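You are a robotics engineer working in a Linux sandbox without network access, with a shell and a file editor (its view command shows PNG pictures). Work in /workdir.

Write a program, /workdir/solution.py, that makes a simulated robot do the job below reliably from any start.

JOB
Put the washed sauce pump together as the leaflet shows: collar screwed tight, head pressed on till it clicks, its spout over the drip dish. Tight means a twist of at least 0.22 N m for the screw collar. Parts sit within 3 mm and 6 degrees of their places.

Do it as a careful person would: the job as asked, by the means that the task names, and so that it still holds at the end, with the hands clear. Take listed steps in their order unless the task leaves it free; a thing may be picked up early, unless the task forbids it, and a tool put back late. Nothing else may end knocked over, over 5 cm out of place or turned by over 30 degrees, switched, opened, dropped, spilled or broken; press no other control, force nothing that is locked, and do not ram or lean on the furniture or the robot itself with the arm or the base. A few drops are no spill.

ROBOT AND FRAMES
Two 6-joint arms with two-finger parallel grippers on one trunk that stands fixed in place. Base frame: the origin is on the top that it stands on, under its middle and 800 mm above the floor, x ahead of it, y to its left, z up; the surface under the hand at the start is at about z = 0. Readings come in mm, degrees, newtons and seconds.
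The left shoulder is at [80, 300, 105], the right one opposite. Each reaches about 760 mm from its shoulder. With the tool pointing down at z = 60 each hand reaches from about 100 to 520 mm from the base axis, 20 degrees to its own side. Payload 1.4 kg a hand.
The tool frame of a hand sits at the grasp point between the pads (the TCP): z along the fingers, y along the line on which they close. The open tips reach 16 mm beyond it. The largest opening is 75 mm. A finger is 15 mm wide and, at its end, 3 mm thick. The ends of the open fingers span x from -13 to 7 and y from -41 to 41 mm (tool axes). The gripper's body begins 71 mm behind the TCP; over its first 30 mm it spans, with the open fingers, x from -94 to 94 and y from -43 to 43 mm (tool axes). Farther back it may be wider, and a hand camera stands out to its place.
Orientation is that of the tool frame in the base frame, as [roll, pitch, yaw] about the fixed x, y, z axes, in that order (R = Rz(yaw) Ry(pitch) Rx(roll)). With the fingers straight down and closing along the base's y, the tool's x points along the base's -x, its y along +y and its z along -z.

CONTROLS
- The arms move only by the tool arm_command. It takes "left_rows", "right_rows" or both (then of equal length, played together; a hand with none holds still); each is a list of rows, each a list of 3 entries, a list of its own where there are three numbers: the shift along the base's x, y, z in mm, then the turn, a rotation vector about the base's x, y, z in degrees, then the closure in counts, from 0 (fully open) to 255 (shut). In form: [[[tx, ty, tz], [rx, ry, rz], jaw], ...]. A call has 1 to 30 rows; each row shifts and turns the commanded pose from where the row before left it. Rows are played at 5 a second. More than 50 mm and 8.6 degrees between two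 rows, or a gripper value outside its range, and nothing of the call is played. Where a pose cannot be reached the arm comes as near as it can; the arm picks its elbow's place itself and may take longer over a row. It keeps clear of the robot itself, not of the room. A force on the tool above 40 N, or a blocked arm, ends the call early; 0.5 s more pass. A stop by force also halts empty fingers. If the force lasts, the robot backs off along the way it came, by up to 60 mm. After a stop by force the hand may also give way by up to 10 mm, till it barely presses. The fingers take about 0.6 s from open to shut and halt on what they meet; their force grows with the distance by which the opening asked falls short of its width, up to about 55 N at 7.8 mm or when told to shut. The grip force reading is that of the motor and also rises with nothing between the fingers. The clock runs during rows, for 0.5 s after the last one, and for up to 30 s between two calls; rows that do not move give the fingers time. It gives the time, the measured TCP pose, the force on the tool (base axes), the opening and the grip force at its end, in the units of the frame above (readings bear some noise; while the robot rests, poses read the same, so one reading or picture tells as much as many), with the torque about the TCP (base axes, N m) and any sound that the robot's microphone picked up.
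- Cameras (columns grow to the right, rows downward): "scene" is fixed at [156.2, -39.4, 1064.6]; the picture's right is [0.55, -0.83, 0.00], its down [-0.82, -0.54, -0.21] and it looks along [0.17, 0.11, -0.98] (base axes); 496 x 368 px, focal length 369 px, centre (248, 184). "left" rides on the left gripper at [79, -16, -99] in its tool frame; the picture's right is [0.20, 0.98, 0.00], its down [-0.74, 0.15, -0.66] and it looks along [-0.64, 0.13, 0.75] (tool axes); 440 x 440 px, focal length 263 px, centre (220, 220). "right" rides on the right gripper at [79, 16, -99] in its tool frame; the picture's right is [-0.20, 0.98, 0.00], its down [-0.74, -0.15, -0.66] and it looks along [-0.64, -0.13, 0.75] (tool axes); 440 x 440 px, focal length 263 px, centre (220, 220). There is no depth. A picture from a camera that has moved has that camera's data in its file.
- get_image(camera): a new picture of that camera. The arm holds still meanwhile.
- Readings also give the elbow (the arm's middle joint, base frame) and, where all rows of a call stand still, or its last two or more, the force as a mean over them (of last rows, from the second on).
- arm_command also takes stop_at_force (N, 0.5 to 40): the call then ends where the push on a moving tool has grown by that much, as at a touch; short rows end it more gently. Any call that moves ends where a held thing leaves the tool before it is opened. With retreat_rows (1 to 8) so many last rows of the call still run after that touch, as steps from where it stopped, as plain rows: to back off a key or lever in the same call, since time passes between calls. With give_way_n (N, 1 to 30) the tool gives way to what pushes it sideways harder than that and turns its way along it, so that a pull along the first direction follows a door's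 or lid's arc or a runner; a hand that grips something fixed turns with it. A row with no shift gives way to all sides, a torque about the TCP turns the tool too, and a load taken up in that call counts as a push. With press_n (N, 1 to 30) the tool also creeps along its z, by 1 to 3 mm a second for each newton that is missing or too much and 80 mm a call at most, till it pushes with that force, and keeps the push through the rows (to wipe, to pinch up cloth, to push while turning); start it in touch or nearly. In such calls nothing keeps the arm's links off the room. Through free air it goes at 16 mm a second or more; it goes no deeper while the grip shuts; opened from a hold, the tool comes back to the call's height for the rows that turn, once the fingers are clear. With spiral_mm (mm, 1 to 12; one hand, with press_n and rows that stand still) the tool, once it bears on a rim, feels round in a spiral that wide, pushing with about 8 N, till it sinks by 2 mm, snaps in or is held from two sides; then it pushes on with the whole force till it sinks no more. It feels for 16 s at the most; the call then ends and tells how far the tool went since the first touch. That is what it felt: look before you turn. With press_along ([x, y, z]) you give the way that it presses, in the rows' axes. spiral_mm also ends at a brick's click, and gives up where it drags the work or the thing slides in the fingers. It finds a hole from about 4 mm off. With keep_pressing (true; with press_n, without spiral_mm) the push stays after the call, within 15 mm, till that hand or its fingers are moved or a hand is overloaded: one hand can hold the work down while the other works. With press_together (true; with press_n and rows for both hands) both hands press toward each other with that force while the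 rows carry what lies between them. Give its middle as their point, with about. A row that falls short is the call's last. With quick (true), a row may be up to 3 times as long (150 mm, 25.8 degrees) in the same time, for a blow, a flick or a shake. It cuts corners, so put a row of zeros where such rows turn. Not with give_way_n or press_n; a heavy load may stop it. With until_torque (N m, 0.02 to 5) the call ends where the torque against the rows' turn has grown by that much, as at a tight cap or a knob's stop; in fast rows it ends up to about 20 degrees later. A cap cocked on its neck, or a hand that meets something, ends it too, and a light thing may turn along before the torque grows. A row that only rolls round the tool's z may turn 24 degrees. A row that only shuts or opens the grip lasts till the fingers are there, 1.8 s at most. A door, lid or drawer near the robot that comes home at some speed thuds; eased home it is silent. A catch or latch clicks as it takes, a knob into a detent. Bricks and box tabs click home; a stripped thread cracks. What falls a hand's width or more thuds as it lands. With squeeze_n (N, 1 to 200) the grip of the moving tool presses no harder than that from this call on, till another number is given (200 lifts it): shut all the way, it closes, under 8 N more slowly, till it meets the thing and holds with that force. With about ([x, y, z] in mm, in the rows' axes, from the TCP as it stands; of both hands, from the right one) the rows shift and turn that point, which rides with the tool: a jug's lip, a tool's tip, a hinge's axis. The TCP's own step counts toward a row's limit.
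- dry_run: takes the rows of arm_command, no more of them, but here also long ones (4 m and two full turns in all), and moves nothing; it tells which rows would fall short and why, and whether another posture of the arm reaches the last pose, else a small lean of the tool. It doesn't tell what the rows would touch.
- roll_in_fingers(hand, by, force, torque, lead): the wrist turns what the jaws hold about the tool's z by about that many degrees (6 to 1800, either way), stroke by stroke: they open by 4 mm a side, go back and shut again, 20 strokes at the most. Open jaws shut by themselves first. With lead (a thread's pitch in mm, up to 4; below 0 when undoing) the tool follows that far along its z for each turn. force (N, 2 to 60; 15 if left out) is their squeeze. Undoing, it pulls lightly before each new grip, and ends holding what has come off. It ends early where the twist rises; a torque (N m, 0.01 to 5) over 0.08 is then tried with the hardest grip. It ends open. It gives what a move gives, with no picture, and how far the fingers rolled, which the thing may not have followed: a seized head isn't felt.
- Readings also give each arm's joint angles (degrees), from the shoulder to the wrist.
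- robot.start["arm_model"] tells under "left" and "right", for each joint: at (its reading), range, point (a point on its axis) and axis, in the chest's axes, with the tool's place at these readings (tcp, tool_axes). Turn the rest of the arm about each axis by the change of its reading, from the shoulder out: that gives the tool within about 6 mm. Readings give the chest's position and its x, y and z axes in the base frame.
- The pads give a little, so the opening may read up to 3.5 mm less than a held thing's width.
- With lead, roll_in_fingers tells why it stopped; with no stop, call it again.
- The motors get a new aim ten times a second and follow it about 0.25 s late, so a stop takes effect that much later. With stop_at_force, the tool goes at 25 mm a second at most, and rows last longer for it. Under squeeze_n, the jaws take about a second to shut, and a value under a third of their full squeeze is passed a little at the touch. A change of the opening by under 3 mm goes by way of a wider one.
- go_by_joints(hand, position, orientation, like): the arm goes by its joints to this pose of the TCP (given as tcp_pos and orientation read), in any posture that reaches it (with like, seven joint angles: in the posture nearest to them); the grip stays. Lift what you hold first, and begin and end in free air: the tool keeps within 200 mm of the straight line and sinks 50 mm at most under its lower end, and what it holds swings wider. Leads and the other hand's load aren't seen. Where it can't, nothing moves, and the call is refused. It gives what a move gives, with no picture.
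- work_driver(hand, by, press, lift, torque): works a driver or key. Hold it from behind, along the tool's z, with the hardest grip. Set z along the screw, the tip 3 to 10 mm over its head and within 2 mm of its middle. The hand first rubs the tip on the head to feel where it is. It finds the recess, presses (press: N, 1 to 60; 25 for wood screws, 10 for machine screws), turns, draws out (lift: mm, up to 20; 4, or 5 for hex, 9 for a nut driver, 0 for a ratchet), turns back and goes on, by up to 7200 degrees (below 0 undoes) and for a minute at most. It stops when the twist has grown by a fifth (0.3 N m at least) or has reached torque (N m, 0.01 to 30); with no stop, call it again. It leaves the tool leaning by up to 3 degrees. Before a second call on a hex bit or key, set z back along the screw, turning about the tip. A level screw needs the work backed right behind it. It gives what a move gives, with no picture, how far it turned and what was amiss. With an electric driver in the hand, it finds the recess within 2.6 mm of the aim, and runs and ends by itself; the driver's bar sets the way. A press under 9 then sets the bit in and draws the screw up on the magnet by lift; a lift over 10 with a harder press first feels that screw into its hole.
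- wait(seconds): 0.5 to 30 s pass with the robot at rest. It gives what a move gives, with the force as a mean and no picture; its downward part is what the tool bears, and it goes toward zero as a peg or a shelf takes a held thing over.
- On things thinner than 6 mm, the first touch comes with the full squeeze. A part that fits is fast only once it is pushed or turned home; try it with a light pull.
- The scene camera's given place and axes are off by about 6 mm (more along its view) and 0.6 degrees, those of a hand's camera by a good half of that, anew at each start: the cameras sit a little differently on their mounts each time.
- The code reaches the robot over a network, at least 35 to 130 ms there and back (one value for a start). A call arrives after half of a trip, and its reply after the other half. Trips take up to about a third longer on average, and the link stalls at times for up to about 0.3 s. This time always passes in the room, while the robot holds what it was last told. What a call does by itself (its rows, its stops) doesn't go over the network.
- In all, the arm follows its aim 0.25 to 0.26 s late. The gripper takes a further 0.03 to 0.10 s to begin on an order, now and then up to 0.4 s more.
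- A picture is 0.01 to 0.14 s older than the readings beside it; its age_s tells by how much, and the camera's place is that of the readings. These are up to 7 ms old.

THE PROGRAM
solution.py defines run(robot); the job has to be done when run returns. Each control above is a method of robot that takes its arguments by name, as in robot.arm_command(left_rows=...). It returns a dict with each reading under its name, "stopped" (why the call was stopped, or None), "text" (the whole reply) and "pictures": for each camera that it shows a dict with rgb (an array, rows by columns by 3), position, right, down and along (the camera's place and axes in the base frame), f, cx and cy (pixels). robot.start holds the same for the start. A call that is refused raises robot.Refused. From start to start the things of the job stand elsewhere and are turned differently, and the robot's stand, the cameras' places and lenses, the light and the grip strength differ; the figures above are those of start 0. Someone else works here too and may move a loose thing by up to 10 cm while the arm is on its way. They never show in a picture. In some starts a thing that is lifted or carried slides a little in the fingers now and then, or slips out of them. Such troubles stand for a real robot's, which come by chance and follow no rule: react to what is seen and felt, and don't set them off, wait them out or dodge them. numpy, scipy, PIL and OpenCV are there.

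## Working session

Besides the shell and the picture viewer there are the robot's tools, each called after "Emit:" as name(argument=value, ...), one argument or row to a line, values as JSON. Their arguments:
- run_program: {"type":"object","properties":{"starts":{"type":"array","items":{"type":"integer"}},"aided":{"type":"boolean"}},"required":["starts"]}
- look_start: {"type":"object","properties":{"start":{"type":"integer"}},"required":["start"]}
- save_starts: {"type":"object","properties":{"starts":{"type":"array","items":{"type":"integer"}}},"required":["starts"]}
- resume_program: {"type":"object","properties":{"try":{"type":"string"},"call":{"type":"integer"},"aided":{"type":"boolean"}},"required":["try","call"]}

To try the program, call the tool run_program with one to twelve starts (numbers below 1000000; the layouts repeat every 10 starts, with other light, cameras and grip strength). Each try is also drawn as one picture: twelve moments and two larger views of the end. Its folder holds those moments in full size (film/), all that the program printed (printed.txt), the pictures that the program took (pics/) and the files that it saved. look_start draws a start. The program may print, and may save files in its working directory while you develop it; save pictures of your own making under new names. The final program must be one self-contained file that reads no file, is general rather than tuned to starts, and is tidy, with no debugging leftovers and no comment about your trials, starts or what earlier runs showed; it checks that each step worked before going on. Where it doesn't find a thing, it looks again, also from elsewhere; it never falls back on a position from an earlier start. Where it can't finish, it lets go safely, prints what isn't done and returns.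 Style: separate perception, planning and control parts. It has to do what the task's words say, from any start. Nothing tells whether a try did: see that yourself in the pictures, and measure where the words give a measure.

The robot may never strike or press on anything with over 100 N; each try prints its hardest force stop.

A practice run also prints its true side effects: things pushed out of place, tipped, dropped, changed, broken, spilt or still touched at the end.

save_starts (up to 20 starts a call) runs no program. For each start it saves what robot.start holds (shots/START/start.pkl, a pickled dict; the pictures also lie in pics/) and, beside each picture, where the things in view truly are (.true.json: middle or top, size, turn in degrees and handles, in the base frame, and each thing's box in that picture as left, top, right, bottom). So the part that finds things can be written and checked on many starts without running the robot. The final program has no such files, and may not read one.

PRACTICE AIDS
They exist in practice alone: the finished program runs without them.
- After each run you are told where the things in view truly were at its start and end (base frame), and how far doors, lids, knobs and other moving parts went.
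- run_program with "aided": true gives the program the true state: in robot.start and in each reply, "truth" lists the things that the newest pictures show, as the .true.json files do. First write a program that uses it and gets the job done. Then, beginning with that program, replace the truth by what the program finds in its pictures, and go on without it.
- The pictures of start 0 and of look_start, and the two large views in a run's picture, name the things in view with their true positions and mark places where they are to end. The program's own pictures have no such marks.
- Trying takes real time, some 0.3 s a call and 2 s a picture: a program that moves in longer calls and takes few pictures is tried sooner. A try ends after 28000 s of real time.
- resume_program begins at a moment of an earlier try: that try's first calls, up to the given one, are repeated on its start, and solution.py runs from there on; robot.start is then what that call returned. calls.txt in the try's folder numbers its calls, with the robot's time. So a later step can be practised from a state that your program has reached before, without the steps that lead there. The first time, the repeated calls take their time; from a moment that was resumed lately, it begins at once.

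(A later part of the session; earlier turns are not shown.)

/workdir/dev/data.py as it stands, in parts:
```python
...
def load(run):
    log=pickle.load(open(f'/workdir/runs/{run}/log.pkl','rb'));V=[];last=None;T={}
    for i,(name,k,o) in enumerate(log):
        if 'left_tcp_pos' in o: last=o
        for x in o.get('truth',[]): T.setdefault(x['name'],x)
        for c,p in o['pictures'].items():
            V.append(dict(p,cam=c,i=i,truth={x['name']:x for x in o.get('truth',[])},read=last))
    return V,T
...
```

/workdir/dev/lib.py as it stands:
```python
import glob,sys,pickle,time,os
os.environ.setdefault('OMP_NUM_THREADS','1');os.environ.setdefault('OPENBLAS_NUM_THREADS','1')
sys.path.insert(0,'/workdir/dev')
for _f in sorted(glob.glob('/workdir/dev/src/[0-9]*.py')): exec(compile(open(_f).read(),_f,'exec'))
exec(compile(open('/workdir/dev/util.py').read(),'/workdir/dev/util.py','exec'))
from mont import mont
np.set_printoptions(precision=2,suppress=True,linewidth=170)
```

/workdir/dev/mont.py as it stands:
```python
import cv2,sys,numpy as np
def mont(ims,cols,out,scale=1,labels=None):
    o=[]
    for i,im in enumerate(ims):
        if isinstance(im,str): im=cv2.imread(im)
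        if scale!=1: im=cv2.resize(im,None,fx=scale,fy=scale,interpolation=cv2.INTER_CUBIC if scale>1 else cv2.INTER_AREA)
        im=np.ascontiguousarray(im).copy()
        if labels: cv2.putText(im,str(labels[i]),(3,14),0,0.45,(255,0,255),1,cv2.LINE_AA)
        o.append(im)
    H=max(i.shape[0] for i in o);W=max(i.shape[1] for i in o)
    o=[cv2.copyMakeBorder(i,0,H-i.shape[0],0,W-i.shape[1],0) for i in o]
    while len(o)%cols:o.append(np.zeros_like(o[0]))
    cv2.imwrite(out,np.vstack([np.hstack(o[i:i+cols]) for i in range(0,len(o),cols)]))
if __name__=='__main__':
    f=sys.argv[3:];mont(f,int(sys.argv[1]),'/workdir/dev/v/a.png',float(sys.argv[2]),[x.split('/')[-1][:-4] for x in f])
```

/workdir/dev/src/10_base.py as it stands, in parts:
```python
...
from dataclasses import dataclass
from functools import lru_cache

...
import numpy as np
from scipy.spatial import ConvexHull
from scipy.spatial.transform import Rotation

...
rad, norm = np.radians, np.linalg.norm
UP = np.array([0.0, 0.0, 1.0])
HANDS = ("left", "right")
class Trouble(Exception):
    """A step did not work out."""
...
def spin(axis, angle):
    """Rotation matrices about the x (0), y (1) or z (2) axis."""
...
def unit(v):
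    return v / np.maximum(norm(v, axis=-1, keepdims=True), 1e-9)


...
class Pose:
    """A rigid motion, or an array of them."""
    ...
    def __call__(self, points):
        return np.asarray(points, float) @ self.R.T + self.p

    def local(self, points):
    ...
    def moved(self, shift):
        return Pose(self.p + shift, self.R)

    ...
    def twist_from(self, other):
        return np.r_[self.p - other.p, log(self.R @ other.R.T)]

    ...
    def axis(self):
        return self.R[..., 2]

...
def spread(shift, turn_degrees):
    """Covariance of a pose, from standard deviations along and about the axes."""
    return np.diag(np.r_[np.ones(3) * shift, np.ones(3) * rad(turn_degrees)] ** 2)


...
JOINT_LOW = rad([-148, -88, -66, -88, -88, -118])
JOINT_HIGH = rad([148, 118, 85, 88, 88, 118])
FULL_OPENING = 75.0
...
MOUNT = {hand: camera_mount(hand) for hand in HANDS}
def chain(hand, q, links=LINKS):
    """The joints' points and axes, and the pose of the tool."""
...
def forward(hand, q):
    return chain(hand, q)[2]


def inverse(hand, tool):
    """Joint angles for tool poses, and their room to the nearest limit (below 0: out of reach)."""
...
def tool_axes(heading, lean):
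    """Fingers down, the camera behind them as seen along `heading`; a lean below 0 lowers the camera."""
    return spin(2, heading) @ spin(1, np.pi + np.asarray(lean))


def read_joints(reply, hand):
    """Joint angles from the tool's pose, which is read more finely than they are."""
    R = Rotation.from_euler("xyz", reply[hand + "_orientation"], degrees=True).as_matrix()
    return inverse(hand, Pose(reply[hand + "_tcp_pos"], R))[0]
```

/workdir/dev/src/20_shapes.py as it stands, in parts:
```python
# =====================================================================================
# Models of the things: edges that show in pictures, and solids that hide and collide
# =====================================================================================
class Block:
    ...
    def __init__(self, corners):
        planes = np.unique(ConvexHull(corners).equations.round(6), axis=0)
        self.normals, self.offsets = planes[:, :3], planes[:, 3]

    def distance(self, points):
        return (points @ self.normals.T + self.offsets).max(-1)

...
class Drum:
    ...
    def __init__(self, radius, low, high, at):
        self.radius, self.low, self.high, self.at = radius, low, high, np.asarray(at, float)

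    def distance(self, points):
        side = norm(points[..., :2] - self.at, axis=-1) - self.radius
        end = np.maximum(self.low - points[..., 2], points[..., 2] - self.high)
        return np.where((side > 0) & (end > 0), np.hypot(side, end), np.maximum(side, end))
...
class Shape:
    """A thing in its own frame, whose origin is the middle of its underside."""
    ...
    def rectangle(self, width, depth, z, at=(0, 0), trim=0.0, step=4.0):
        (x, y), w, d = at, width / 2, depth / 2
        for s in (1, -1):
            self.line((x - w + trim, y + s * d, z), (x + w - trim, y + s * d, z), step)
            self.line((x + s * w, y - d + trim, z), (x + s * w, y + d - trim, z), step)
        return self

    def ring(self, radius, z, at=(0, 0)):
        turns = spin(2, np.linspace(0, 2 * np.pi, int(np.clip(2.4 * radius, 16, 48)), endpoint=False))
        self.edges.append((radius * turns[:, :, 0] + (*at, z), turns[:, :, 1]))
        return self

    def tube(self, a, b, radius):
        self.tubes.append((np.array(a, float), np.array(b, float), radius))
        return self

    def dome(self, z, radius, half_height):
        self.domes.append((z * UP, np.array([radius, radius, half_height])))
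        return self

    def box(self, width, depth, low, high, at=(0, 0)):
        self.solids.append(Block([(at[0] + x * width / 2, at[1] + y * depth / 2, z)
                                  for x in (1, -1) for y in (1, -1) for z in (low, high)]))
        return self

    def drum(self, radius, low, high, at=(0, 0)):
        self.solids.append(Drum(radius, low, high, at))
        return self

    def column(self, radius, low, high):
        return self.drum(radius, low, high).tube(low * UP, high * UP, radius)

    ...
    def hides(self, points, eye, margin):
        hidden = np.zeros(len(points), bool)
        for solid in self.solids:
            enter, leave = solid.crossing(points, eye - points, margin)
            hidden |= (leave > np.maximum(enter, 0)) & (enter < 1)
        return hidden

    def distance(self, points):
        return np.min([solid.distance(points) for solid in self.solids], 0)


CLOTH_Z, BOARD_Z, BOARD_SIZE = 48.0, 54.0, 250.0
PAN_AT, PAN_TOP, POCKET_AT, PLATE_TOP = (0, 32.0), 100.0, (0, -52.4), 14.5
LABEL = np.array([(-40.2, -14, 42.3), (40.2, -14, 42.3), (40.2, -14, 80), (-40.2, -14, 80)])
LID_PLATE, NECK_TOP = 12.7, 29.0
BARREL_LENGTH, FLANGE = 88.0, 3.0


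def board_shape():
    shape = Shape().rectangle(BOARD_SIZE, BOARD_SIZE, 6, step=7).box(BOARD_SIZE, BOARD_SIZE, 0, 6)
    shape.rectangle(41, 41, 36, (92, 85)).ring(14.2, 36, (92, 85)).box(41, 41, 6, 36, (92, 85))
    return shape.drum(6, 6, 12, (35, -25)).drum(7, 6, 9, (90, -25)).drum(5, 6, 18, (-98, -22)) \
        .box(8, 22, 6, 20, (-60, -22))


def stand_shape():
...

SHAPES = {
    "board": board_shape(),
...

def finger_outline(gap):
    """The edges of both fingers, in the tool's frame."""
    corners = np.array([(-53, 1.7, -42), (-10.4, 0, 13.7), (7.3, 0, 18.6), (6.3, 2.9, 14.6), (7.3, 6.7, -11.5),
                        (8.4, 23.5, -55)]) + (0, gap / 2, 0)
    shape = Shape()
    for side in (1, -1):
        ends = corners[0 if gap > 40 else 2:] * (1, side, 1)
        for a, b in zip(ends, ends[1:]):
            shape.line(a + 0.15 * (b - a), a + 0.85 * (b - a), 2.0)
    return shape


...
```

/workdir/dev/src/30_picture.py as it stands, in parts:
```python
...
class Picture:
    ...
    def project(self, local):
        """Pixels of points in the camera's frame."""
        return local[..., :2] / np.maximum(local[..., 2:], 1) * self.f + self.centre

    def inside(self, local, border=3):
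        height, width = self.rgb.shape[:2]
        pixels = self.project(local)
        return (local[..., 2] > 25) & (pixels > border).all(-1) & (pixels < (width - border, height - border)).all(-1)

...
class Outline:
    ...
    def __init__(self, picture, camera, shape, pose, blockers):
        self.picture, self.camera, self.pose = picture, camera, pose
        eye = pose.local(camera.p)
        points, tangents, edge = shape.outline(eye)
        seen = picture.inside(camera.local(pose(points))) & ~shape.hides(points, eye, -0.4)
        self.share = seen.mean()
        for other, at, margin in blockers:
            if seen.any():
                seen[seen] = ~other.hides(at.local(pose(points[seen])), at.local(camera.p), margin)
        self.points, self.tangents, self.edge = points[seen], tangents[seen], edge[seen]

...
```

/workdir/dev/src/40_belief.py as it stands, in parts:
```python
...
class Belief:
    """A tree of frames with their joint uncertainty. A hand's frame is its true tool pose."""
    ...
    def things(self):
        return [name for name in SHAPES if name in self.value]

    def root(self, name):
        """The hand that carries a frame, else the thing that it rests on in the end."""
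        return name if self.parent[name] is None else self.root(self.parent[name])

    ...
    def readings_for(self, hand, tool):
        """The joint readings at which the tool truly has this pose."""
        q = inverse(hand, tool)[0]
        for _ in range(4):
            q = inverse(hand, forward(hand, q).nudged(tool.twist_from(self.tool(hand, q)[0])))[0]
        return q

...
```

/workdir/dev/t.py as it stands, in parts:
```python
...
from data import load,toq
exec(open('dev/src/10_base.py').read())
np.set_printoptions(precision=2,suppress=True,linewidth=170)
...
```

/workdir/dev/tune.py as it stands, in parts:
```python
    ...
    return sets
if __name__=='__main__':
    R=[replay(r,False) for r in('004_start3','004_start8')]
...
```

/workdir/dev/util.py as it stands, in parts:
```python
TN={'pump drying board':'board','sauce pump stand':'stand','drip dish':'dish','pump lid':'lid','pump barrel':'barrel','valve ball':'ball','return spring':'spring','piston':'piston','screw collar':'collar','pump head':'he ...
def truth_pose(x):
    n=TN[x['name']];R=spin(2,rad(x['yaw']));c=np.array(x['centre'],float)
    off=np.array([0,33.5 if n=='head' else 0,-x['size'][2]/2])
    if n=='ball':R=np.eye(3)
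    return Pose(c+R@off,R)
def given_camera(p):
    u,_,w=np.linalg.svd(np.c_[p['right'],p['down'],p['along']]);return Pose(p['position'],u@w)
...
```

View /workdir/dev/v/a.png

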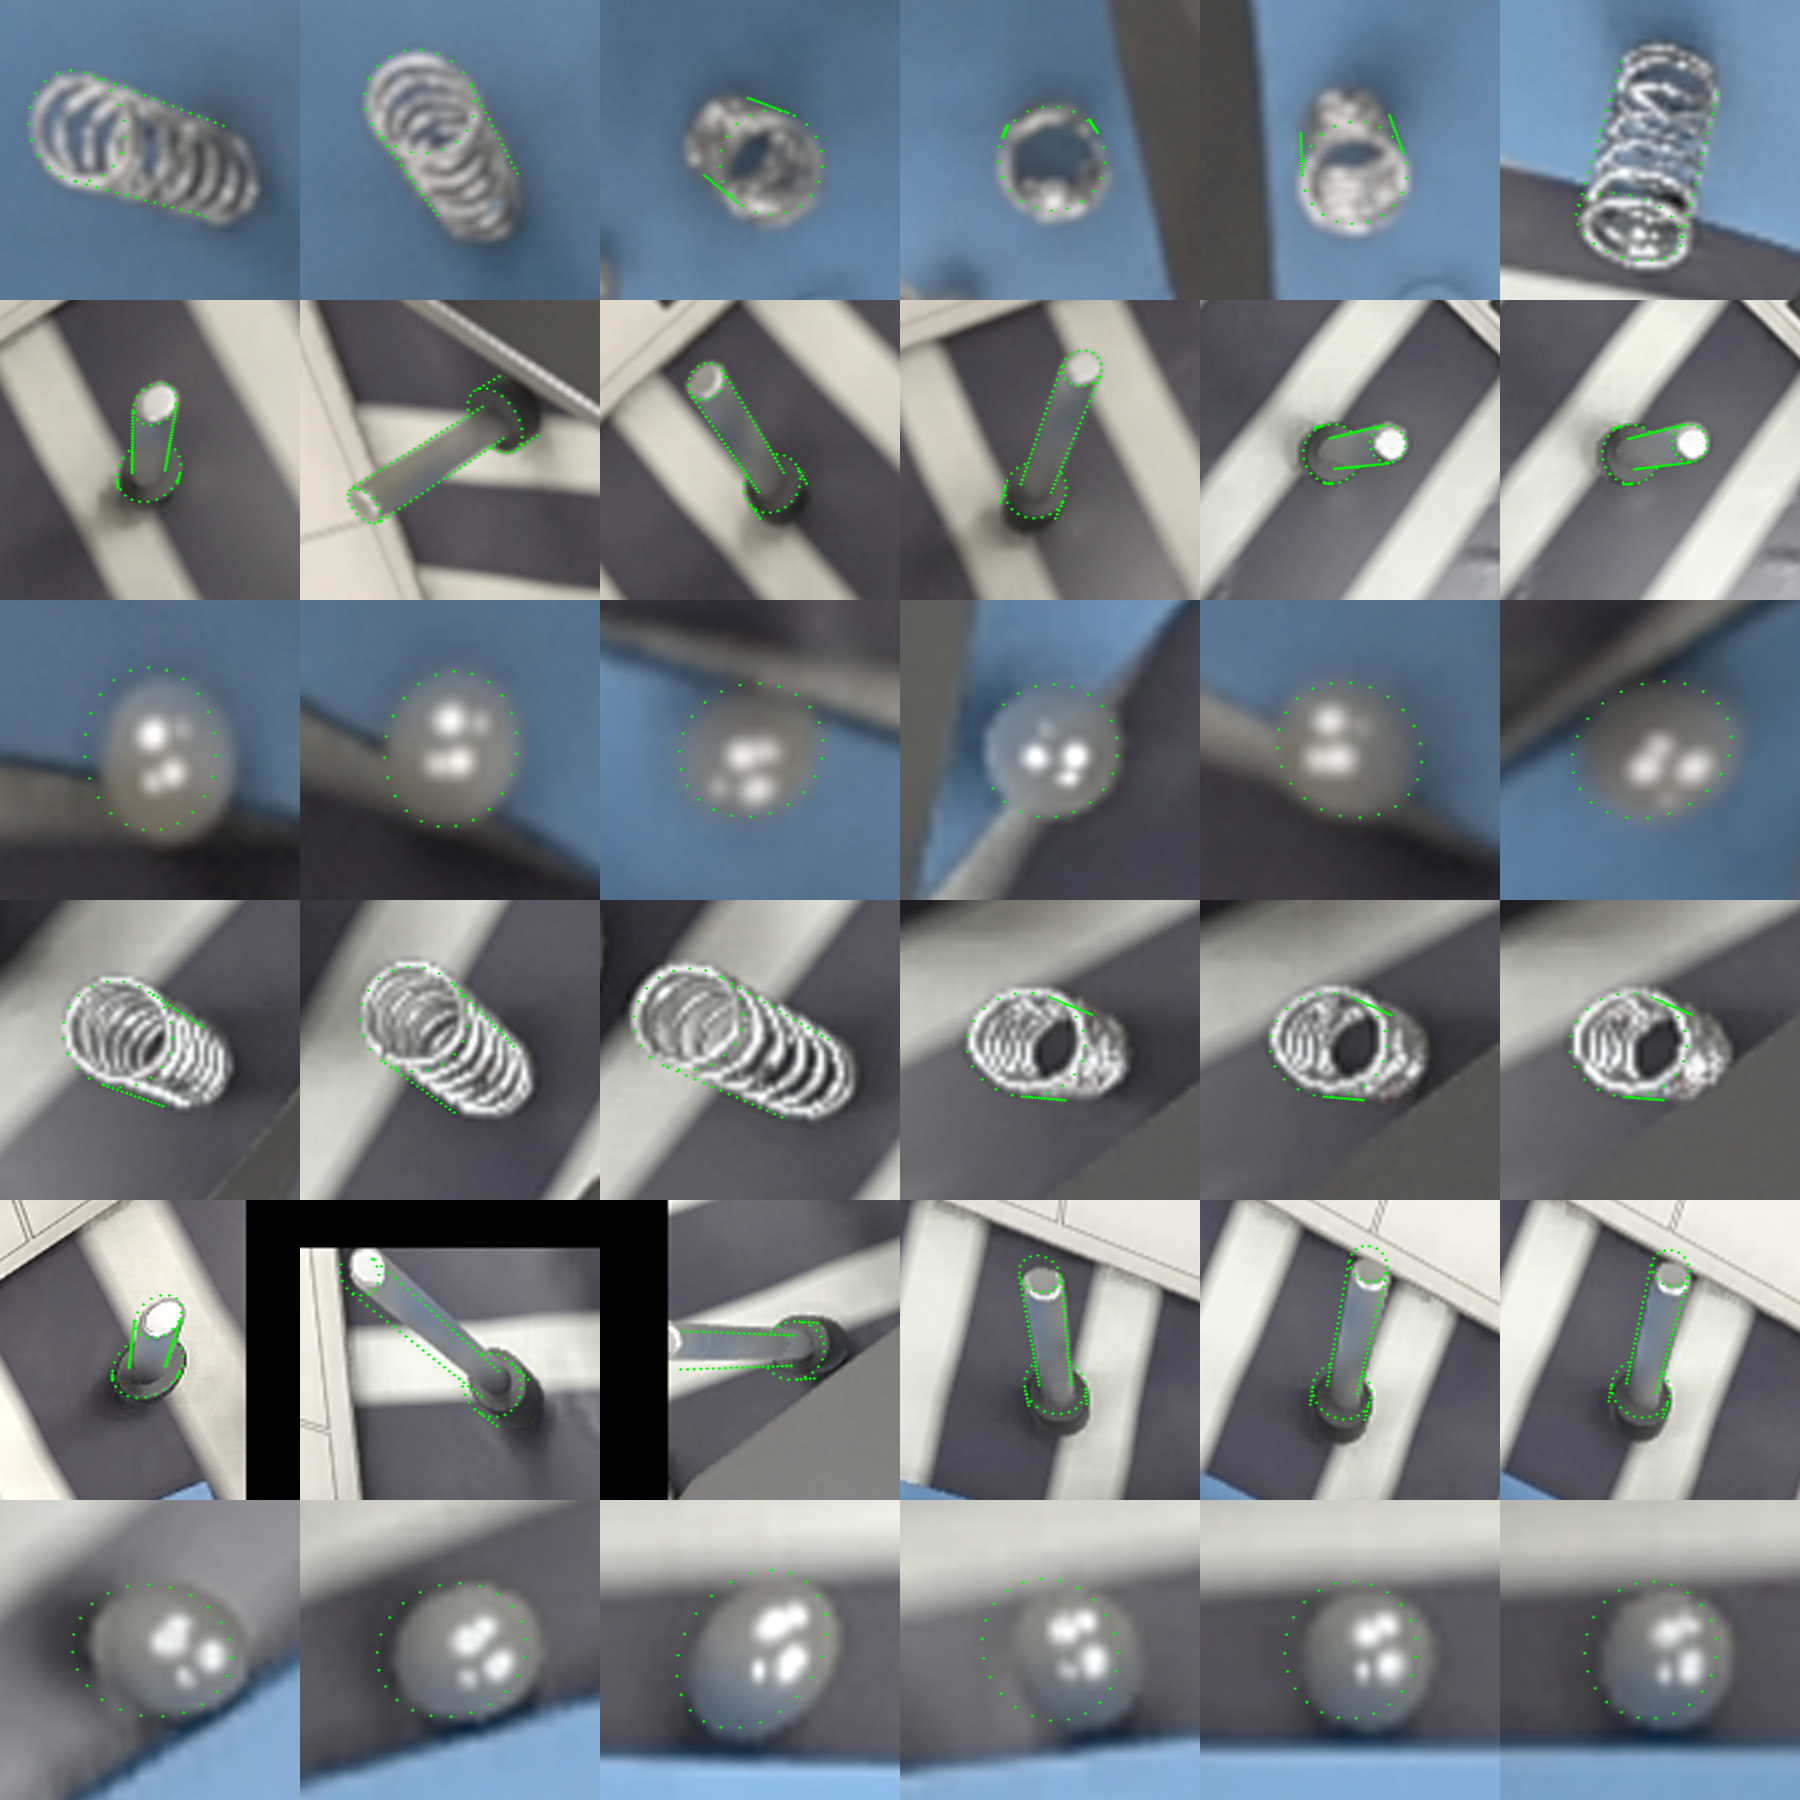

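```bash
cd /workdir/dev; python3 - <<'E'
p='src/20_shapes.py';s=open(p).read()
a=s.index('SHAPES = {');b=s.index('def finger_outline')
s=s[:a]+'''def dish_shape():
    shape = Shape().box(62, 42, 0, 17.5)
    for s in (1, -1):
        shape.tube((-26, 23.1 * s, 19), (26, 23.1 * s, 19), 1.15).tube((33.15 * s, -16, 19), (33.15 * s, 16, 19), 1.15)
    return shape


SHAPES = {
    "board": board_shape(),
    "stand": stand_shape(),
    "dish": dish_shape(),
    "lid": Shape().rectangle(116, 96, LID_PLATE).box(116, 96, LID_PLATE - 3, LID_PLATE).box(102, 82, 0, LID_PLATE)
    .ring(19.4, NECK_TOP).ring(13.8, NECK_TOP).column(19.4, LID_PLATE, NECK_TOP),
    "barrel": Shape().ring(18.65, BARREL_LENGTH).ring(10.15, BARREL_LENGTH)
    .drum(18.65, BARREL_LENGTH - FLANGE, BARREL_LENGTH).drum(12, 0, 8).column(13.65, 8, BARREL_LENGTH - FLANGE),
    "ball": Shape().dome(7, 6.9, 6.9).drum(4.9, 2.1, 11.9),
    "spring": Shape().ring(9, 39).ring(9, 1).column(9.05, 0, 39),
    "piston": Shape().ring(4.7, 74.5).column(5, 13, 74.5).column(9.5, 0, 13).ring(9.5, 13).ring(9.5, 0),
    "collar": Shape().ring(26.15, 19.6).ring(5.7, 19.6).ring(26.15, 0).column(26.15, 0, 19.6),
    "head": Shape().dome(27, 19.6, 6.5).drum(17, 24.5, 29.5).drum(9, 0, 25).tube((0, -22, 20), (0, -68, 20), 3.55)
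    .box(4.8, 76, 17.6, 22.4, (0, -45)),
}


'''+s[b:]
s=s.replace('''        self.normals, self.offsets = planes[:, :3], planes[:, 3]
''','''        self.normals, self.offsets = planes[:, :3], planes[:, 3]
        corners = np.array(corners, float)
        self.cloud = np.unique((corners[:, None] + corners).reshape(-1, 3) / 2, axis=0)
''').replace('''np.asarray(at, float)

    def distance''','''np.asarray(at, float)
        rim = radius * spin(2, rad(np.arange(0, 360, 60)))[:, :, 0] + (*at, 0)
        self.cloud = np.vstack([rim + z * UP for z in np.linspace(low, high, 2 + int((high - low) / 30))])

    def distance''').replace('''        return np.min([solid.distance(points) for solid in self.solids], 0)
''','''        return np.min([solid.distance(points) for solid in self.solids], 0)

    @cached_property
    def cloud(self):
        return np.vstack([solid.cloud for solid in self.solids])

    @cached_property
    def middle(self):
        return (self.cloud.min(0) + self.cloud.max(0)) / 2

    @cached_property
    def extent(self):
        return norm(self.cloud - self.middle, axis=1).max()
''')
open(p,'w').write(s)
p='src/10_base.py';s=open(p).read()
s=s.replace("import lru_cache","import cached_property, lru_cache").replace("from scipy.spatial import","from scipy.sparse.csgraph import dijkstra\nfrom scipy.spatial import")
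s=s.replace('''        return np.asarray(points, float) @ self.R.T + self.p
''','''        points = np.asarray(points, float)
        return points @ np.swapaxes(self.R, -1, -2) + (self.p[..., None, :] if points.ndim > 1 else self.p)
''')
open(p,'w').write(s)
p='src/30_picture.py';s=open(p).read()
s=s.replace('''        seen = picture.inside(camera.local(pose(points))) & ~shape.hides(points, eye, -0.4)
        self.share = seen.mean()
''','''        local = camera.local(pose(points))
        way = np.cumsum(np.minimum(norm(np.diff(picture.project(local), axis=0, prepend=0), axis=1), 1.5))
        seen = (np.diff(way // 1.5, prepend=-1) > 0) & picture.inside(local) & ~shape.hides(points, eye, -0.4)
''')
open(p,'w').write(s)
E
cat > src/60_plan.py <<'E'


# =====================================================================================
# Planning: room to move, grasps, views and routes
# =====================================================================================

@lru_cache(maxsize=None)
def hand_balls(gap):
    """Balls (x, y, z, radius) around the gripper and its camera; all but the fingertips have some slack."""
    finger = [(x, 1.5, 14.5, 1.8) for x in (-10, -2.5, 5)] + [(x, 2.5, 4, 2.5) for x in (-15, -5, 5)] + \
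        [(x, 4, -10, 5) for x in (-23, -10, 3)] + [(x, 7, -25, 9) for x in (-33, -16, 0)] + \
        [(x, 11, -45, 14) for x in (-46, -24, -2)]
    balls = [(x, side * (gap / 2 + y), z, r) for x, y, z, r in finger for side in (1, -1)]
    balls += [(x, y, -84, 27) for x in (-72, -40, -6) for y in (-40, 0, 40)]
    balls += [(-44, 0, z, 44) for z in (-125, -166, -200)]
    return np.array(balls + [(82, 14, -104, 24), (82, -14, -104, 24), (45, 0, -112, 24)])


def arm_balls(hand, q, gap):
    """Centres and radii of balls around an arm, for any number of postures."""
    points, _, tool = chain(hand, q)
    links = [points[..., a, :] * (1 - t) + points[..., a + 1, :] * t
             for a, t in ((1, 0.6), (2, 0), (2, 0.25), (2, 0.5), (2, 0.75), (3, 0), (3, 0.6))]
    balls = hand_balls(round(gap))
    return np.concatenate([tool(balls[:, :3]), np.stack(links, -2)], -2), np.r_[balls[:, 3], [50] * len(links)]


MAST = Shape().drum(45, 0, 1100, (30, 0))
LEAFLET = Shape().box(400, 620, -100, 330, (200, 0))


class Room:
    """All that one arm has to keep clear of, as things stand now."""

    def __init__(self, belief, hand, without=(), other_arm=True):
        self.hand, self.belief = hand, belief
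        board = belief.pose("board").p
        self.obstacles = [(MAST, Pose()), (LEAFLET, Pose((board[0] + 215, board[1] - 50, CLOTH_Z), spin(1, rad(15))))]
        self.obstacles += [(SHAPES[name], belief.pose(name)) for name in belief.things()
                           if name not in without and belief.root(name) != hand]
        self.load = [belief.value[name](SHAPES[name].cloud) for name in belief.things()
                     if name not in without and belief.parent[name] == hand]
        other = other_hand(hand)
        self.other = arm_balls(other, belief.joints[other], belief.gaps[other]) if other_arm else None

    def distance(self, points, radii, floor=CLOTH_Z):
        """For each set of balls, its least distance to anything."""
        least = points[..., 2] - floor
        for shape, pose in self.obstacles:
            local = pose.local(points)
            near = norm(local - shape.middle, axis=-1) - shape.extent - radii < 40
            if near.any():
                least[near] = np.minimum(least[near], shape.distance(local[near]))
        if self.other is not None:
            centres, sizes = (a[self.other[1] > 12] for a in self.other)
            apart = cdist(points.reshape(-1, 3), centres) - sizes - 15
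            least = np.minimum(least, apart.min(1).reshape(least.shape))
        return (least - radii).min(-1)

    def clearance(self, q, gap, floor=CLOTH_Z):
        """How far the arm and its load stay from everything in these true postures."""
        points, radii = arm_balls(self.hand, q, gap)
        for cloud in self.load:
            points = np.concatenate([points, forward(self.hand, q)(cloud)], -2)
            radii = np.r_[radii, np.zeros(len(cloud))]
        return self.distance(points, radii, floor)

    def merit(self, stages):
        """Rates candidates that each pass through some stages of (tool poses, gap). Unfit ones get -inf."""
        postures, margins = zip(*(inverse(self.hand, tool) for tool, _ in stages))
        margin = np.degrees(np.min(margins, 0))
        fit = (margin > 3.5) & (np.abs(np.array(postures) - postures[0]).max((0, -1)) < rad(50))
        room = np.full(margin.shape, np.inf)
        for q, (_, gap) in zip(postures, stages):
            if fit.any():
                room[fit] = np.minimum(room[fit], self.clearance(q[fit], gap))
                fit &= room > 0.5
        return np.where(fit, np.minimum(margin, 16) / 4 + np.minimum(room, 8) / 3, -np.inf)

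    def route(self, goal, gap):
        """Postures (as read) by which the arm gets to `goal` well above the loose things."""
        start, random = self.belief.joints[self.hand], np.random.default_rng(1)
        error = self.belief.value[self.hand][OFFSET]
        ends = np.array([start, goal])
        at_ends, tips = self.clearance(ends + error, gap, TRAVEL_Z), forward(self.hand, ends).p

        def free(q):
            away = cdist(forward(self.hand, q).p, tips) + 100 * cdist(q, ends)
            return self.clearance(q + error, gap, TRAVEL_Z) >= np.minimum(20, (at_ends - 2 + 0.2 * away).min(1))

        def passable(a, b):
            return free(np.linspace(a, b, 3 + int(np.abs(a - b).max() / rad(1.5)))).all()

        if passable(start, goal):
            return [goal]
        between = start + np.outer(random.uniform(-0.2, 1.2, 600).clip(0, 1), goal - start)
        nodes = between + random.standard_normal((600, 6)) * random.uniform(0.05, 0.5, (600, 1))
        raised = [inverse(self.hand, forward(self.hand, q).moved(h * UP))[0] for q in ends for h in (30, 60, 100)]
        nodes = np.vstack([raised, PARKED[self.hand], nodes])
        nodes = nodes[(np.minimum(nodes - JOINT_LOW, JOINT_HIGH - nodes) > rad(3)).all(1)]
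        nodes = np.vstack([ends, nodes[free(nodes)][:90]])
        cost, checked = cdist(nodes * JOINT_EFFORT, nodes * JOINT_EFFORT) ** 1.2 + 0.15, set()
        for _ in range(600):
            before = dijkstra(cost, indices=1, return_predecessors=True)[1]
            if before[0] < 0:
                break
            path = [0]
            while path[-1] != 1:
                path.append(before[path[-1]])
            for a, b in zip(path, path[1:]):
                if (a, b) not in checked and not passable(nodes[a], nodes[b]):
                    cost[a, b] = cost[b, a] = 0
                    break
                checked.add((a, b))
            else:
                return list(nodes[path[1:]])
        raise Trouble(f"the {self.hand} arm finds no free way")


TRAVEL_Z = 85.0
JOINT_EFFORT = np.array([1, 1, 1, 0.6, 0.6, 0.3])
PARKED = {hand: inverse(hand, Pose((270, 400 * side, 260), tool_axes(rad(15 * side), rad(-35))))[0]
          for hand, side in zip(HANDS, (1, -1))}


def other_hand(hand):
    return HANDS[hand == "left"]


@dataclass(frozen=True)
class Grip:
    """A way to hold a part: across `width` at `height` on its axis, `bite` beyond the TCP."""
    width: float
    height: float
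    bite: float
    bonus: float = 0.0
    flat: bool = True

    @property
    def opening(self):
        return min(self.width + 22, FULL_OPENING)

    @property
    def slack(self):
        return min(self.width + 9, FULL_OPENING)


@dataclass(frozen=True)
class Part:
    """Where a part belongs on its `base`. It is steered from `entry` above that seat, down to `drop` above it."""
    base: str
    seat: tuple
    entry: float
    drop: float
    symmetry: int
    grips: tuple


ROUND = 36
PARTS = {
    "dish": Part("stand", (*POCKET_AT, 8), 6.5, 0, 2, (Grip(68.7, 19, 6, 1), Grip(68.7, 19, 9))),
    "lid": Part("stand", (*PAN_AT, PAN_TOP - 10), 10, 0, 2, (Grip(38.8, 23, 7, 1), Grip(38.8, 24, 10))),
    "barrel": Part("lid", (0, 0, NECK_TOP + FLANGE - BARREL_LENGTH), BARREL_LENGTH - FLANGE, 14, ROUND,
                   (Grip(37.3, 86.5, 6, 1, False), Grip(27.3, 62, 4))),
    "ball": Part("barrel", (0, 0, 6), 82, 83, ROUND, (Grip(14, 7, 10, 1, False), Grip(14, 7, 12, 0, False))),
    "spring": Part("barrel", (0, 0, 18), 70, 55, ROUND, (Grip(18.4, 31, 6, 1), Grip(18.4, 32, 10))),
    "piston": Part("barrel", (0, 0, 50), 38, 8, ROUND, (Grip(10, 62, 4, 1), Grip(10, 62, 11))),
    "collar": Part("lid", (0, 0, 25), 40, 0, ROUND, (Grip(52.3, 12, 6, 1), Grip(52.3, 12, 9))),
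    "head": Part("piston", (0, 0, 62), 13, 0, 1, (Grip(39.2, 27, 4, 1, False),)),
}
HEADINGS = rad(np.arange(ROUND) * 360 / ROUND)
LEANS = rad([20, 10, 0, -10, -17, -24, -30, -36, -43, -50, -60, -70, -80, -90, 35, 50, 65, 80, 90])
PAD_X, HOVER, STAND_OFF = -3.0, 7.0, 55.0


def grasp_poses(grip):
    """Tool poses in the part's frame, by lean and heading."""
    R = tool_axes(HEADINGS[None], LEANS[:, None])
    return Pose(grip.height * UP - R @ (PAD_X, 0, grip.bite), R)


@lru_cache(maxsize=None)
def grasp_merits(name, grip):
    """Rates the grasps on the part alone: the hand must not touch it but with the pads."""
    balls = hand_balls(round(grip.width + 2))
    fit = (SHAPES[name].distance(grasp_poses(grip)(balls[:, :3])) - balls[:, 3]).min(-1) > -0.5
    if name == "dish":
        fit &= np.abs(np.cos(HEADINGS)) < 0.01
    if name == "head":
        fit &= np.abs(np.cos(HEADINGS)) < 0.7
    return np.where(fit, grip.bonus - np.abs(LEANS[:, None] - rad(-15)), -np.inf)


def backed(tool, distance):
    return tool.moved(-distance * tool.axis)


def pick_merits(room, name, pose, grip):
    tools = pose @ grasp_poses(grip)
    stages = [(backed(tools, d), grip.opening) for d in (0, 15, 35, STAND_OFF)]
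    stages += [(tools.moved(h * UP), grip.width) for h in (0, 25, 50)]
    level = np.abs(tools.R[..., 2, 1]) < (0.26 if pose.axis[2] > 0.7 else 0.12)
    return np.where(level, room.merit(stages) + grasp_merits(name, grip), -np.inf)


def place_merits(room, grip, tools, axis, entry, drop):
    """Rates tool poses that have the part on its seat."""
    last = tools.moved(drop * axis)
    stages = [(tools.moved(h * axis), grip.width) for h in (drop, (drop + entry) / 2, entry + HOVER + 12)]
    stages += [(last, grip.slack), (backed(last, 15), grip.slack), (backed(last, 35), grip.slack)]
    return room.merit(stages)


def plan_grasp(belief, hand, name, source, goal, entry, drop, symmetry):
    """The best (merit, grip, tool pose in the part's frame) to take a part from `source` to `goal`."""
    room, best = Room(belief, hand, [name], other_arm=False), (-np.inf, None, None)
    for grip in PARTS[name].grips:
        merits = pick_merits(room, name, source, grip)
        if np.isfinite(merits).any():
            placing = place_merits(room, grip, goal @ grasp_poses(grip), goal.axis, entry, drop)
            merits += np.max([np.roll(placing, shift, 1) for shift in range(0, ROUND, ROUND // symmetry)], 0)
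            choice = np.unravel_index(merits.argmax(), merits.shape)
            if merits[choice] > best[0]:
                best = merits[choice], grip, grasp_poses(grip)[choice]
    return best


def plan_view(belief, hand, target, prefer, distances=(150, 190, 240, 300), keep_off=()):
    """A posture (as read) from which the hand's camera sees `target`; `prefer` rates the directions it looks from."""
    random, count = np.random.default_rng(2), 12000
    R = tool_axes(random.uniform(-np.pi, np.pi, count), random.uniform(rad(-60), rad(50), count)) @ \
        spin(0, random.normal(0, 0.2, count))
    sight = unit(np.c_[random.uniform(-0.3, 0.3, count), random.uniform(-0.5, -0.25, count), np.ones(count)])
    away, distance = -(R @ MOUNT[hand].R @ sight[..., None])[..., 0], random.choice(distances, count)
    tools = Pose(target + distance[:, None] * away - R @ MOUNT[hand].p, R)
    q, margin = inverse(hand, tools)
    merit = prefer(away) - distance / 100 - 0.3 * norm((q - belief.joints[hand]) * JOINT_EFFORT, axis=1)
    order = [i for i in np.argsort(-merit) if margin[i] > rad(6)][:500]
    room = Room(belief, hand)
    for i in np.array(order, int)[room.clearance(q[order], FULL_OPENING, TRAVEL_Z) > 22]:
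        points, radii = arm_balls(hand, q[i], FULL_OPENING)
        apart = all((cdist(points, centres) - radii[:, None] - sizes).min() > 30 for centres, sizes in keep_off)
        if apart:
            return belief.readings_for(hand, tools[i])
    return None
E
sed -i 's/^from scipy.spatial.transform/from scipy.spatial.distance import cdist\nfrom scipy.spatial.transform/' src/10_base.py
cat > t_plan.py <<'E'
from lib import *
import json
def truth_belief(s):
    d=pickle.load(open(f'/workdir/shots/{s}/start.pkl','rb'));T={}
    for f in glob.glob(f'/workdir/shots/{s}/pics/*.true.json')+glob.glob(f'/workdir/shots/{(s+10)%20}/pics/*.true.json'):
        for x in json.load(open(f))['things']:T.setdefault(x['name'],x)
    B=Belief({h:PARKED[h] for h in HANDS},given_camera(d['pictures']['scene']))
    for x in T.values():
        if x['name'] in TN:
            n=TN[x['name']];p=truth_pose(x)
            if x['tilt']>45: R=spin(2,rad(-100))@spin(1,rad(87));p=Pose(np.array(x['centre'])-R@[0,0,44],R)
            B.put(n,p,spread(1,1))
    return B,T
if __name__=='__main__':
  for s in range(10):
    B,T=truth_belief(s);print('start',s,'stand',B.pose('stand').p,np.degrees(B.pose('stand').yaw).round())
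    for n,part in PARTS.items():
        goal=B.pose(part.base)@Pose(part.seat)
        if n in B.value:
            t=time.time();o=[]
            for h in HANDS:
                m,g,G=plan_grasp(B,h,n,B.pose(n),goal,part.entry,part.drop,part.symmetry)
                o.append('%s %5.1f '%(h[0],m)+('' if g is None else 'lean %3.0f bite %d w%d'%(np.degrees(np.arctan2(-G.R[2,0],-G.R[2,2]))*-1,g.bite,g.width)))
            print('   %-7s'%n,B.pose(n).p.round(),' | '.join('%-32s'%x for x in o),'%.1fs'%(time.time()-t))
        B.put(n,Pose(part.seat),spread(1,1),part.base)
E
python3 t_plan.py
```

```text
start 0 stand [ 314. -145.   47.] -97.0
   dish    [284. 197.  54.] l  11.1 lean -30 bite 9 w68      | r  -inf                          0.2s
   lid     [509. 227.  54.] l  11.3 lean -43 bite 10 w38     | r  -inf                          0.1s
   barrel  [532. -16.  61.] l  -inf                          | r   8.0 lean -43 bite 6 w37      0.1s
   spring  [398. 302.  48.] l  12.3 lean -43 bite 10 w18     | r  -inf                          0.1s
   piston  [470. -85.  48.] l  13.7 lean -50 bite 4 w10      | r  13.6 lean -36 bite 4 w10      0.1s
   collar  [283.  19.  53.] l  -inf                          | r  11.8 lean -30 bite 6 w52      0.2s
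   head    [370. 238.  64.] l  13.7 lean -50 bite 4 w39      | r  13.4 lean -50 bite 4 w39      0.1s
start 1 stand [ 233. -108.   46.] 24.0
   dish    [202. 252.  54.] l  -inf                          | r  -inf                          0.1s
   lid     [403. 266.  54.] l  12.1 lean -24 bite 10 w38     | r  -inf                          0.1s
   barrel  [366. -30.  48.] l  12.0 lean -36 bite 6 w37      | r  11.9 lean -36 bite 6 w37      0.1s
   spring  [255. 365.  48.] l  12.8 lean -30 bite 10 w18     | r  -inf                          0.1s
   piston  [427.  24.  48.] l  14.0 lean -36 bite 4 w10      | r  14.0 lean -36 bite 4 w10      0.1s
   collar  [179.  85.  54.] l  10.4 lean -30 bite 9 w52      | r   9.1 lean -30 bite 9 w52      0.2s
   head    [269. 290.  64.] l  11.3 lean -36 bite 4 w39      | r  13.7 lean -50 bite 4 w39      0.1s
start 2 stand [ 340. -124.   48.] -128.0
   dish    [244. 276.  53.] l  11.3 lean -24 bite 9 w68      | r  -inf                          0.1s
   lid     [410. 195.  54.] l  11.3 lean -43 bite 10 w38     | r  11.1 lean -50 bite 10 w38     0.1s
   barrel  [517. 109.  48.] l  11.9 lean -70 bite 6 w37      | r  11.8 lean -70 bite 6 w37      0.1s
   ball    [371.  75.  54.] l  -inf                          | r  -inf                          0.1s
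   spring  [321.  75.  54.] l  12.3 lean -43 bite 10 w18     | r  12.8 lean -30 bite 10 w18     0.2s
   piston  [460.  85.  54.] l  13.7 lean -50 bite 4 w10      | r  13.8 lean -43 bite 4 w10      0.1s
   collar  [228.  66.  54.] l   9.7 lean -50 bite 9 w52      | r  10.4 lean -30 bite 9 w52      0.2s
   head    [320. 238.  64.] l  12.4 lean -50 bite 4 w39      | r  10.9 lean -50 bite 4 w39      0.1s
start 3 stand [ 355. -119.   48.] -25.0
   dish    [269. 268.  54.] l  -inf                          | r  -inf                          0.1s
   lid     [456. 228.  54.] l  11.6 lean -36 bite 10 w38     | r  -inf                          0.1s
   barrel  [433. 106.  54.] l  11.9 lean -70 bite 6 w37      | r  11.9 lean -43 bite 6 w37      0.1s
   ball    [269.  38.  54.] l  -inf                          | r  -inf                          0.1s
   spring  [269.  78.  54.] l  12.6 lean -36 bite 10 w18     | r  12.8 lean -30 bite 10 w18     0.2s
   piston  [494. -11.  48.] l  13.8 lean -43 bite 4 w10      | r  12.7 lean -50 bite 4 w10      0.1s
   collar  [365. 118.  54.] l   9.9 lean -43 bite 9 w52      | r  10.4 lean -30 bite 9 w52      0.2s
   head    [333. 255.  64.] l  13.8 lean -43 bite 4 w39      | r  13.7 lean -50 bite 4 w39      0.1s
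start 4 stand [ 313. -106.   48.] 174.0
   dish    [266. 186.  54.] l  11.3 lean -24 bite 9 w68      | r  -inf                          0.2s
   lid     [453. 203.  54.] l  11.6 lean -36 bite 10 w38     | r   7.7 lean -50 bite 10 w38     0.1s
   barrel  [551. -20.  48.] l  11.9 lean -70 bite 6 w37      | r  11.9 lean -43 bite 6 w37      0.1s
   ball    [378. 217.  54.] l  -inf                          | r  -inf                          0.1s
   spring  [337. 128.  54.] l  12.3 lean -43 bite 10 w18     | r  12.8 lean -30 bite 10 w18     0.2s
   piston  [572.  33.  48.] l  13.8 lean -43 bite 4 w10      | r  13.7 lean -50 bite 4 w10      0.1s
   collar  [282.  55.  54.] l   9.9 lean -43 bite 9 w52      | r  10.4 lean -30 bite 9 w52      0.2s
   head    [345. 304.  46.] l  13.8 lean -43 bite 4 w39      | r  -inf                          0.1s
start 5 stand [ 325. -211.   46.] -27.0
   dish    [271. 264.  48.] l  -inf                          | r  -inf                          0.1s
   lid     [410. 145.  54.] l  11.3 lean -43 bite 10 w38     | r   9.4 lean -43 bite 10 w38     0.1s
   barrel  [ 496. -133.   48.] l  11.9 lean -70 bite 6 w37      | r  12.0 lean -36 bite 6 w37      0.1s
   ball    [263. -67.  48.] l  -inf                          | r  -inf                          0.1s
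   spring  [354. 255.  48.] l  12.1 lean -50 bite 10 w18     | r  10.7 lean -50 bite 10 w18     0.2s
   piston  [509. -68.  48.] l  13.7 lean -50 bite 4 w10      | r  14.0 lean -36 bite 4 w10      0.1s
   collar  [232.  60.  54.] l   9.7 lean -50 bite 9 w52      | r  10.4 lean -30 bite 9 w52      0.2s
   head    [250. 143.  52.] l  -inf                          | r  -inf                          0.1s
start 6 stand [ 252. -130.   48.] -90.0
   dish    [199. 231.  52.] l  -inf                          | r   9.4 lean -30 bite 9 w68      0.1s
   lid     [360. 145.  54.] l  11.8 lean -30 bite 10 w38     | r  11.8 lean -30 bite 10 w38     0.2s
   barrel  [437. -91.  48.] l  11.9 lean -43 bite 6 w37      | r  11.9 lean -36 bite 6 w37      0.1s
   ball    [325.  -4.  53.] l  -inf                          | r  -inf                          0.0s
   spring  [184.  97.  54.] l  12.6 lean -36 bite 10 w18     | r  12.8 lean -30 bite 10 w18     0.2s
   piston  [475.  17.  48.] l  13.8 lean -43 bite 4 w10      | r  14.0 lean -36 bite 4 w10      0.1s
   collar  [204.  15.  54.] l  10.1 lean -36 bite 9 w52      | r  10.4 lean -30 bite 9 w52      0.2s
   head    [270. 188.  64.] l  -inf                          | r  13.8 lean -43 bite 4 w39      0.1s
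start 7 stand [ 340. -168.   48.] -142.0
   dish    [244. 232.  51.] l  10.3 lean -24 bite 9 w68      | r  -inf                          0.2s
   lid     [408. 141.  54.] l  10.1 lean -50 bite 10 w38     | r  11.6 lean -36 bite 10 w38     0.1s
   barrel  [461. -13.  54.] l  11.9 lean -70 bite 6 w37      | r  12.0 lean -36 bite 6 w37      0.1s
   ball    [346.  34.  54.] l  -inf                          | r  -inf                          0.1s
   spring  [226. -19.  54.] l  12.1 lean -50 bite 10 w18     | r  12.8 lean -30 bite 10 w18     0.2s
   piston  [523. 143.  48.] l  13.5 lean -60 bite 4 w10      | r  13.5 lean -60 bite 4 w10      0.1s
   collar  [241. 106.  54.] l   8.5 lean -50 bite 9 w52      | r  10.4 lean -30 bite 9 w52      0.2s
   head    [318. 184.  64.] l  -inf                          | r  11.9 lean -50 bite 4 w39      0.1s
start 8 stand [ 255. -137.   48.] -88.0
   dish    [202. 150.  54.] l  -inf                          | r  -inf                          0.2s
   lid     [377. 163.  54.] l  11.6 lean -36 bite 10 w38     | r   8.4 lean -36 bite 10 w38     0.2s
   barrel  [ 438. -104.   48.] l  11.9 lean -43 bite 6 w37      | r  11.9 lean -43 bite 6 w37      0.1s
   ball    [194. -44.  48.] l  -inf                          | r  -inf                          0.0s
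   spring  [265. 278.  48.] l  12.6 lean -36 bite 10 w18     | r  12.1 lean -50 bite 10 w18     0.2s
   piston  [458. -32.  48.] l  13.8 lean -43 bite 4 w10      | r  14.0 lean -36 bite 4 w10      0.1s
   collar  [194. 254.  48.] l   9.7 lean -36 bite 9 w52      | r  10.1 lean -36 bite 9 w52      0.1s
   head    [270. 188.  64.] l  -inf                          | r  13.8 lean -43 bite 4 w39      0.1s
start 9 stand [ 232. -123.   48.] -94.0
   dish    [205. 188.  54.] l  -inf                          | r  -inf                          0.1s
   lid     [360. 145.  54.] l  11.8 lean -30 bite 10 w38     | r  11.8 lean -30 bite 10 w38     0.2s
   barrel  [416. -14.  54.] l  11.9 lean -43 bite 6 w37      | r  11.9 lean -43 bite 6 w37      0.1s
   spring  [256.  67.  54.] l  12.6 lean -36 bite 10 w18     | r  12.8 lean -30 bite 10 w18     0.2s
   piston  [342.  43.  54.] l  13.8 lean -43 bite 4 w10      | r  14.0 lean -36 bite 4 w10      0.2s
   collar  [171.  13.  54.] l  10.1 lean -36 bite 9 w52      | r  10.4 lean -30 bite 9 w52      0.2s
   head    [270. 188.  64.] l  -inf                          | r  13.8 lean -43 bite 4 w39      0.1s
```

```bash
cd /workdir/dev; cat > exp4.py <<'E'
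def run(robot):
    import pickle
    aim={h:read_joints(robot.start,h) for h in HANDS};now=dict(aim);out=[]
    def play(h,Q,tag=None,want=None):
        rows=[];at=forward(h,aim[h])
        for q in Q:
            to=forward(h,q);t=to.twist_from(at);rows.append([t[:3].tolist(),np.degrees(t[3:]).tolist(),0]);at=to
        for i in range(0,len(rows),30): r=robot.arm_command(**{h+'_rows':rows[i:i+30]})
        aim[h]=Q[-1];now[h]=read_joints(r,h);out.append((h,tag,want,aim[h],now[h],r[h+'_wrist_force'],r[h+'_wrist_torque']))
    def line(a,b): return list(np.linspace(a,b,3+int(np.abs(a-b).max()/rad(3.5)))[1:])
    S=np.array([.7,1,-1,1,1,1]);D=[rad(a)*S for a in(.8,-.65,.5,-.4,.3,-.2,.1,0)];band=rad([.33,.5,.55,.5,.35,.33])
    for h,spots in(('right',[((290,-137,260),35,-35),((400,20,200),45,-30),((280,-200,240),-10,-25)]),('left',[((330,150,200),-30,-30),((300,-110,260),-60,-40)])):
        t=forward(h,aim[h]);play(h,line(aim[h],inverse(h,t.moved(30*UP))[0]));play(h,line(aim[h],PARKED[h]))
        if h=='right':
            t=forward('left',aim['left']);play('left',line(aim['left'],inverse('left',t.moved(30*UP))[0]));play('left',line(aim['left'],PARKED['left']))
        for p,hd,ln in spots:
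            T=Pose(p,tool_axes(rad(hd),rad(ln)));q0=inverse(h,T)[0];play(h,line(aim[h],q0),'far',q0)
            for m in('plain','ff','wig1','wig.7','wig1.4','ffwig','wig2row'):
                play(h,line(aim[h],q0)+[q0+d for d in D],'settle',q0);bias=q0-now[h];k=0
                for z0,z1 in((0,-5),(-5,-12),(-12,-40)):
                    Q=[inverse(h,T.moved(z*UP))[0] for z in np.linspace(z0,z1,7)[1:]];w=Q[-1];sg=np.tanh((w-now[h])/rad(.15))
                    alt=[(-1)**i for i in range(6)]
                    if m=='ff':Q=[q+band*sg for q in Q]
                    elif m=='ffwig':Q=[q+.6*band*sg+a*.5*band*np.sign(S) for q,a in zip(Q,alt)]+[w+.5*band*np.sign(S),w]
                    elif m=='wig2row':Q=[q+a*band*np.sign(S) for q,a in zip(Q,[1,1,-1,-1,1,1])]+[w-band*np.sign(S)]*2+[w]
                    elif m!='plain':a0=float(m[3:]);Q=[q+a*a0*band*np.sign(S) for q,a in zip(Q,alt)]+[w+a0*band*np.sign(S),w-.8*a0*band*np.sign(S),w]
                    play(h,[q+bias for q in Q],m,w)
        play(h,line(aim[h],PARKED[h]))
    pickle.dump(out,open('exp.pkl','wb'))
E
cat src/10_base.py src/20_shapes.py src/60_plan.py exp4.py > ../solution.py
```

```text
(no output)
```

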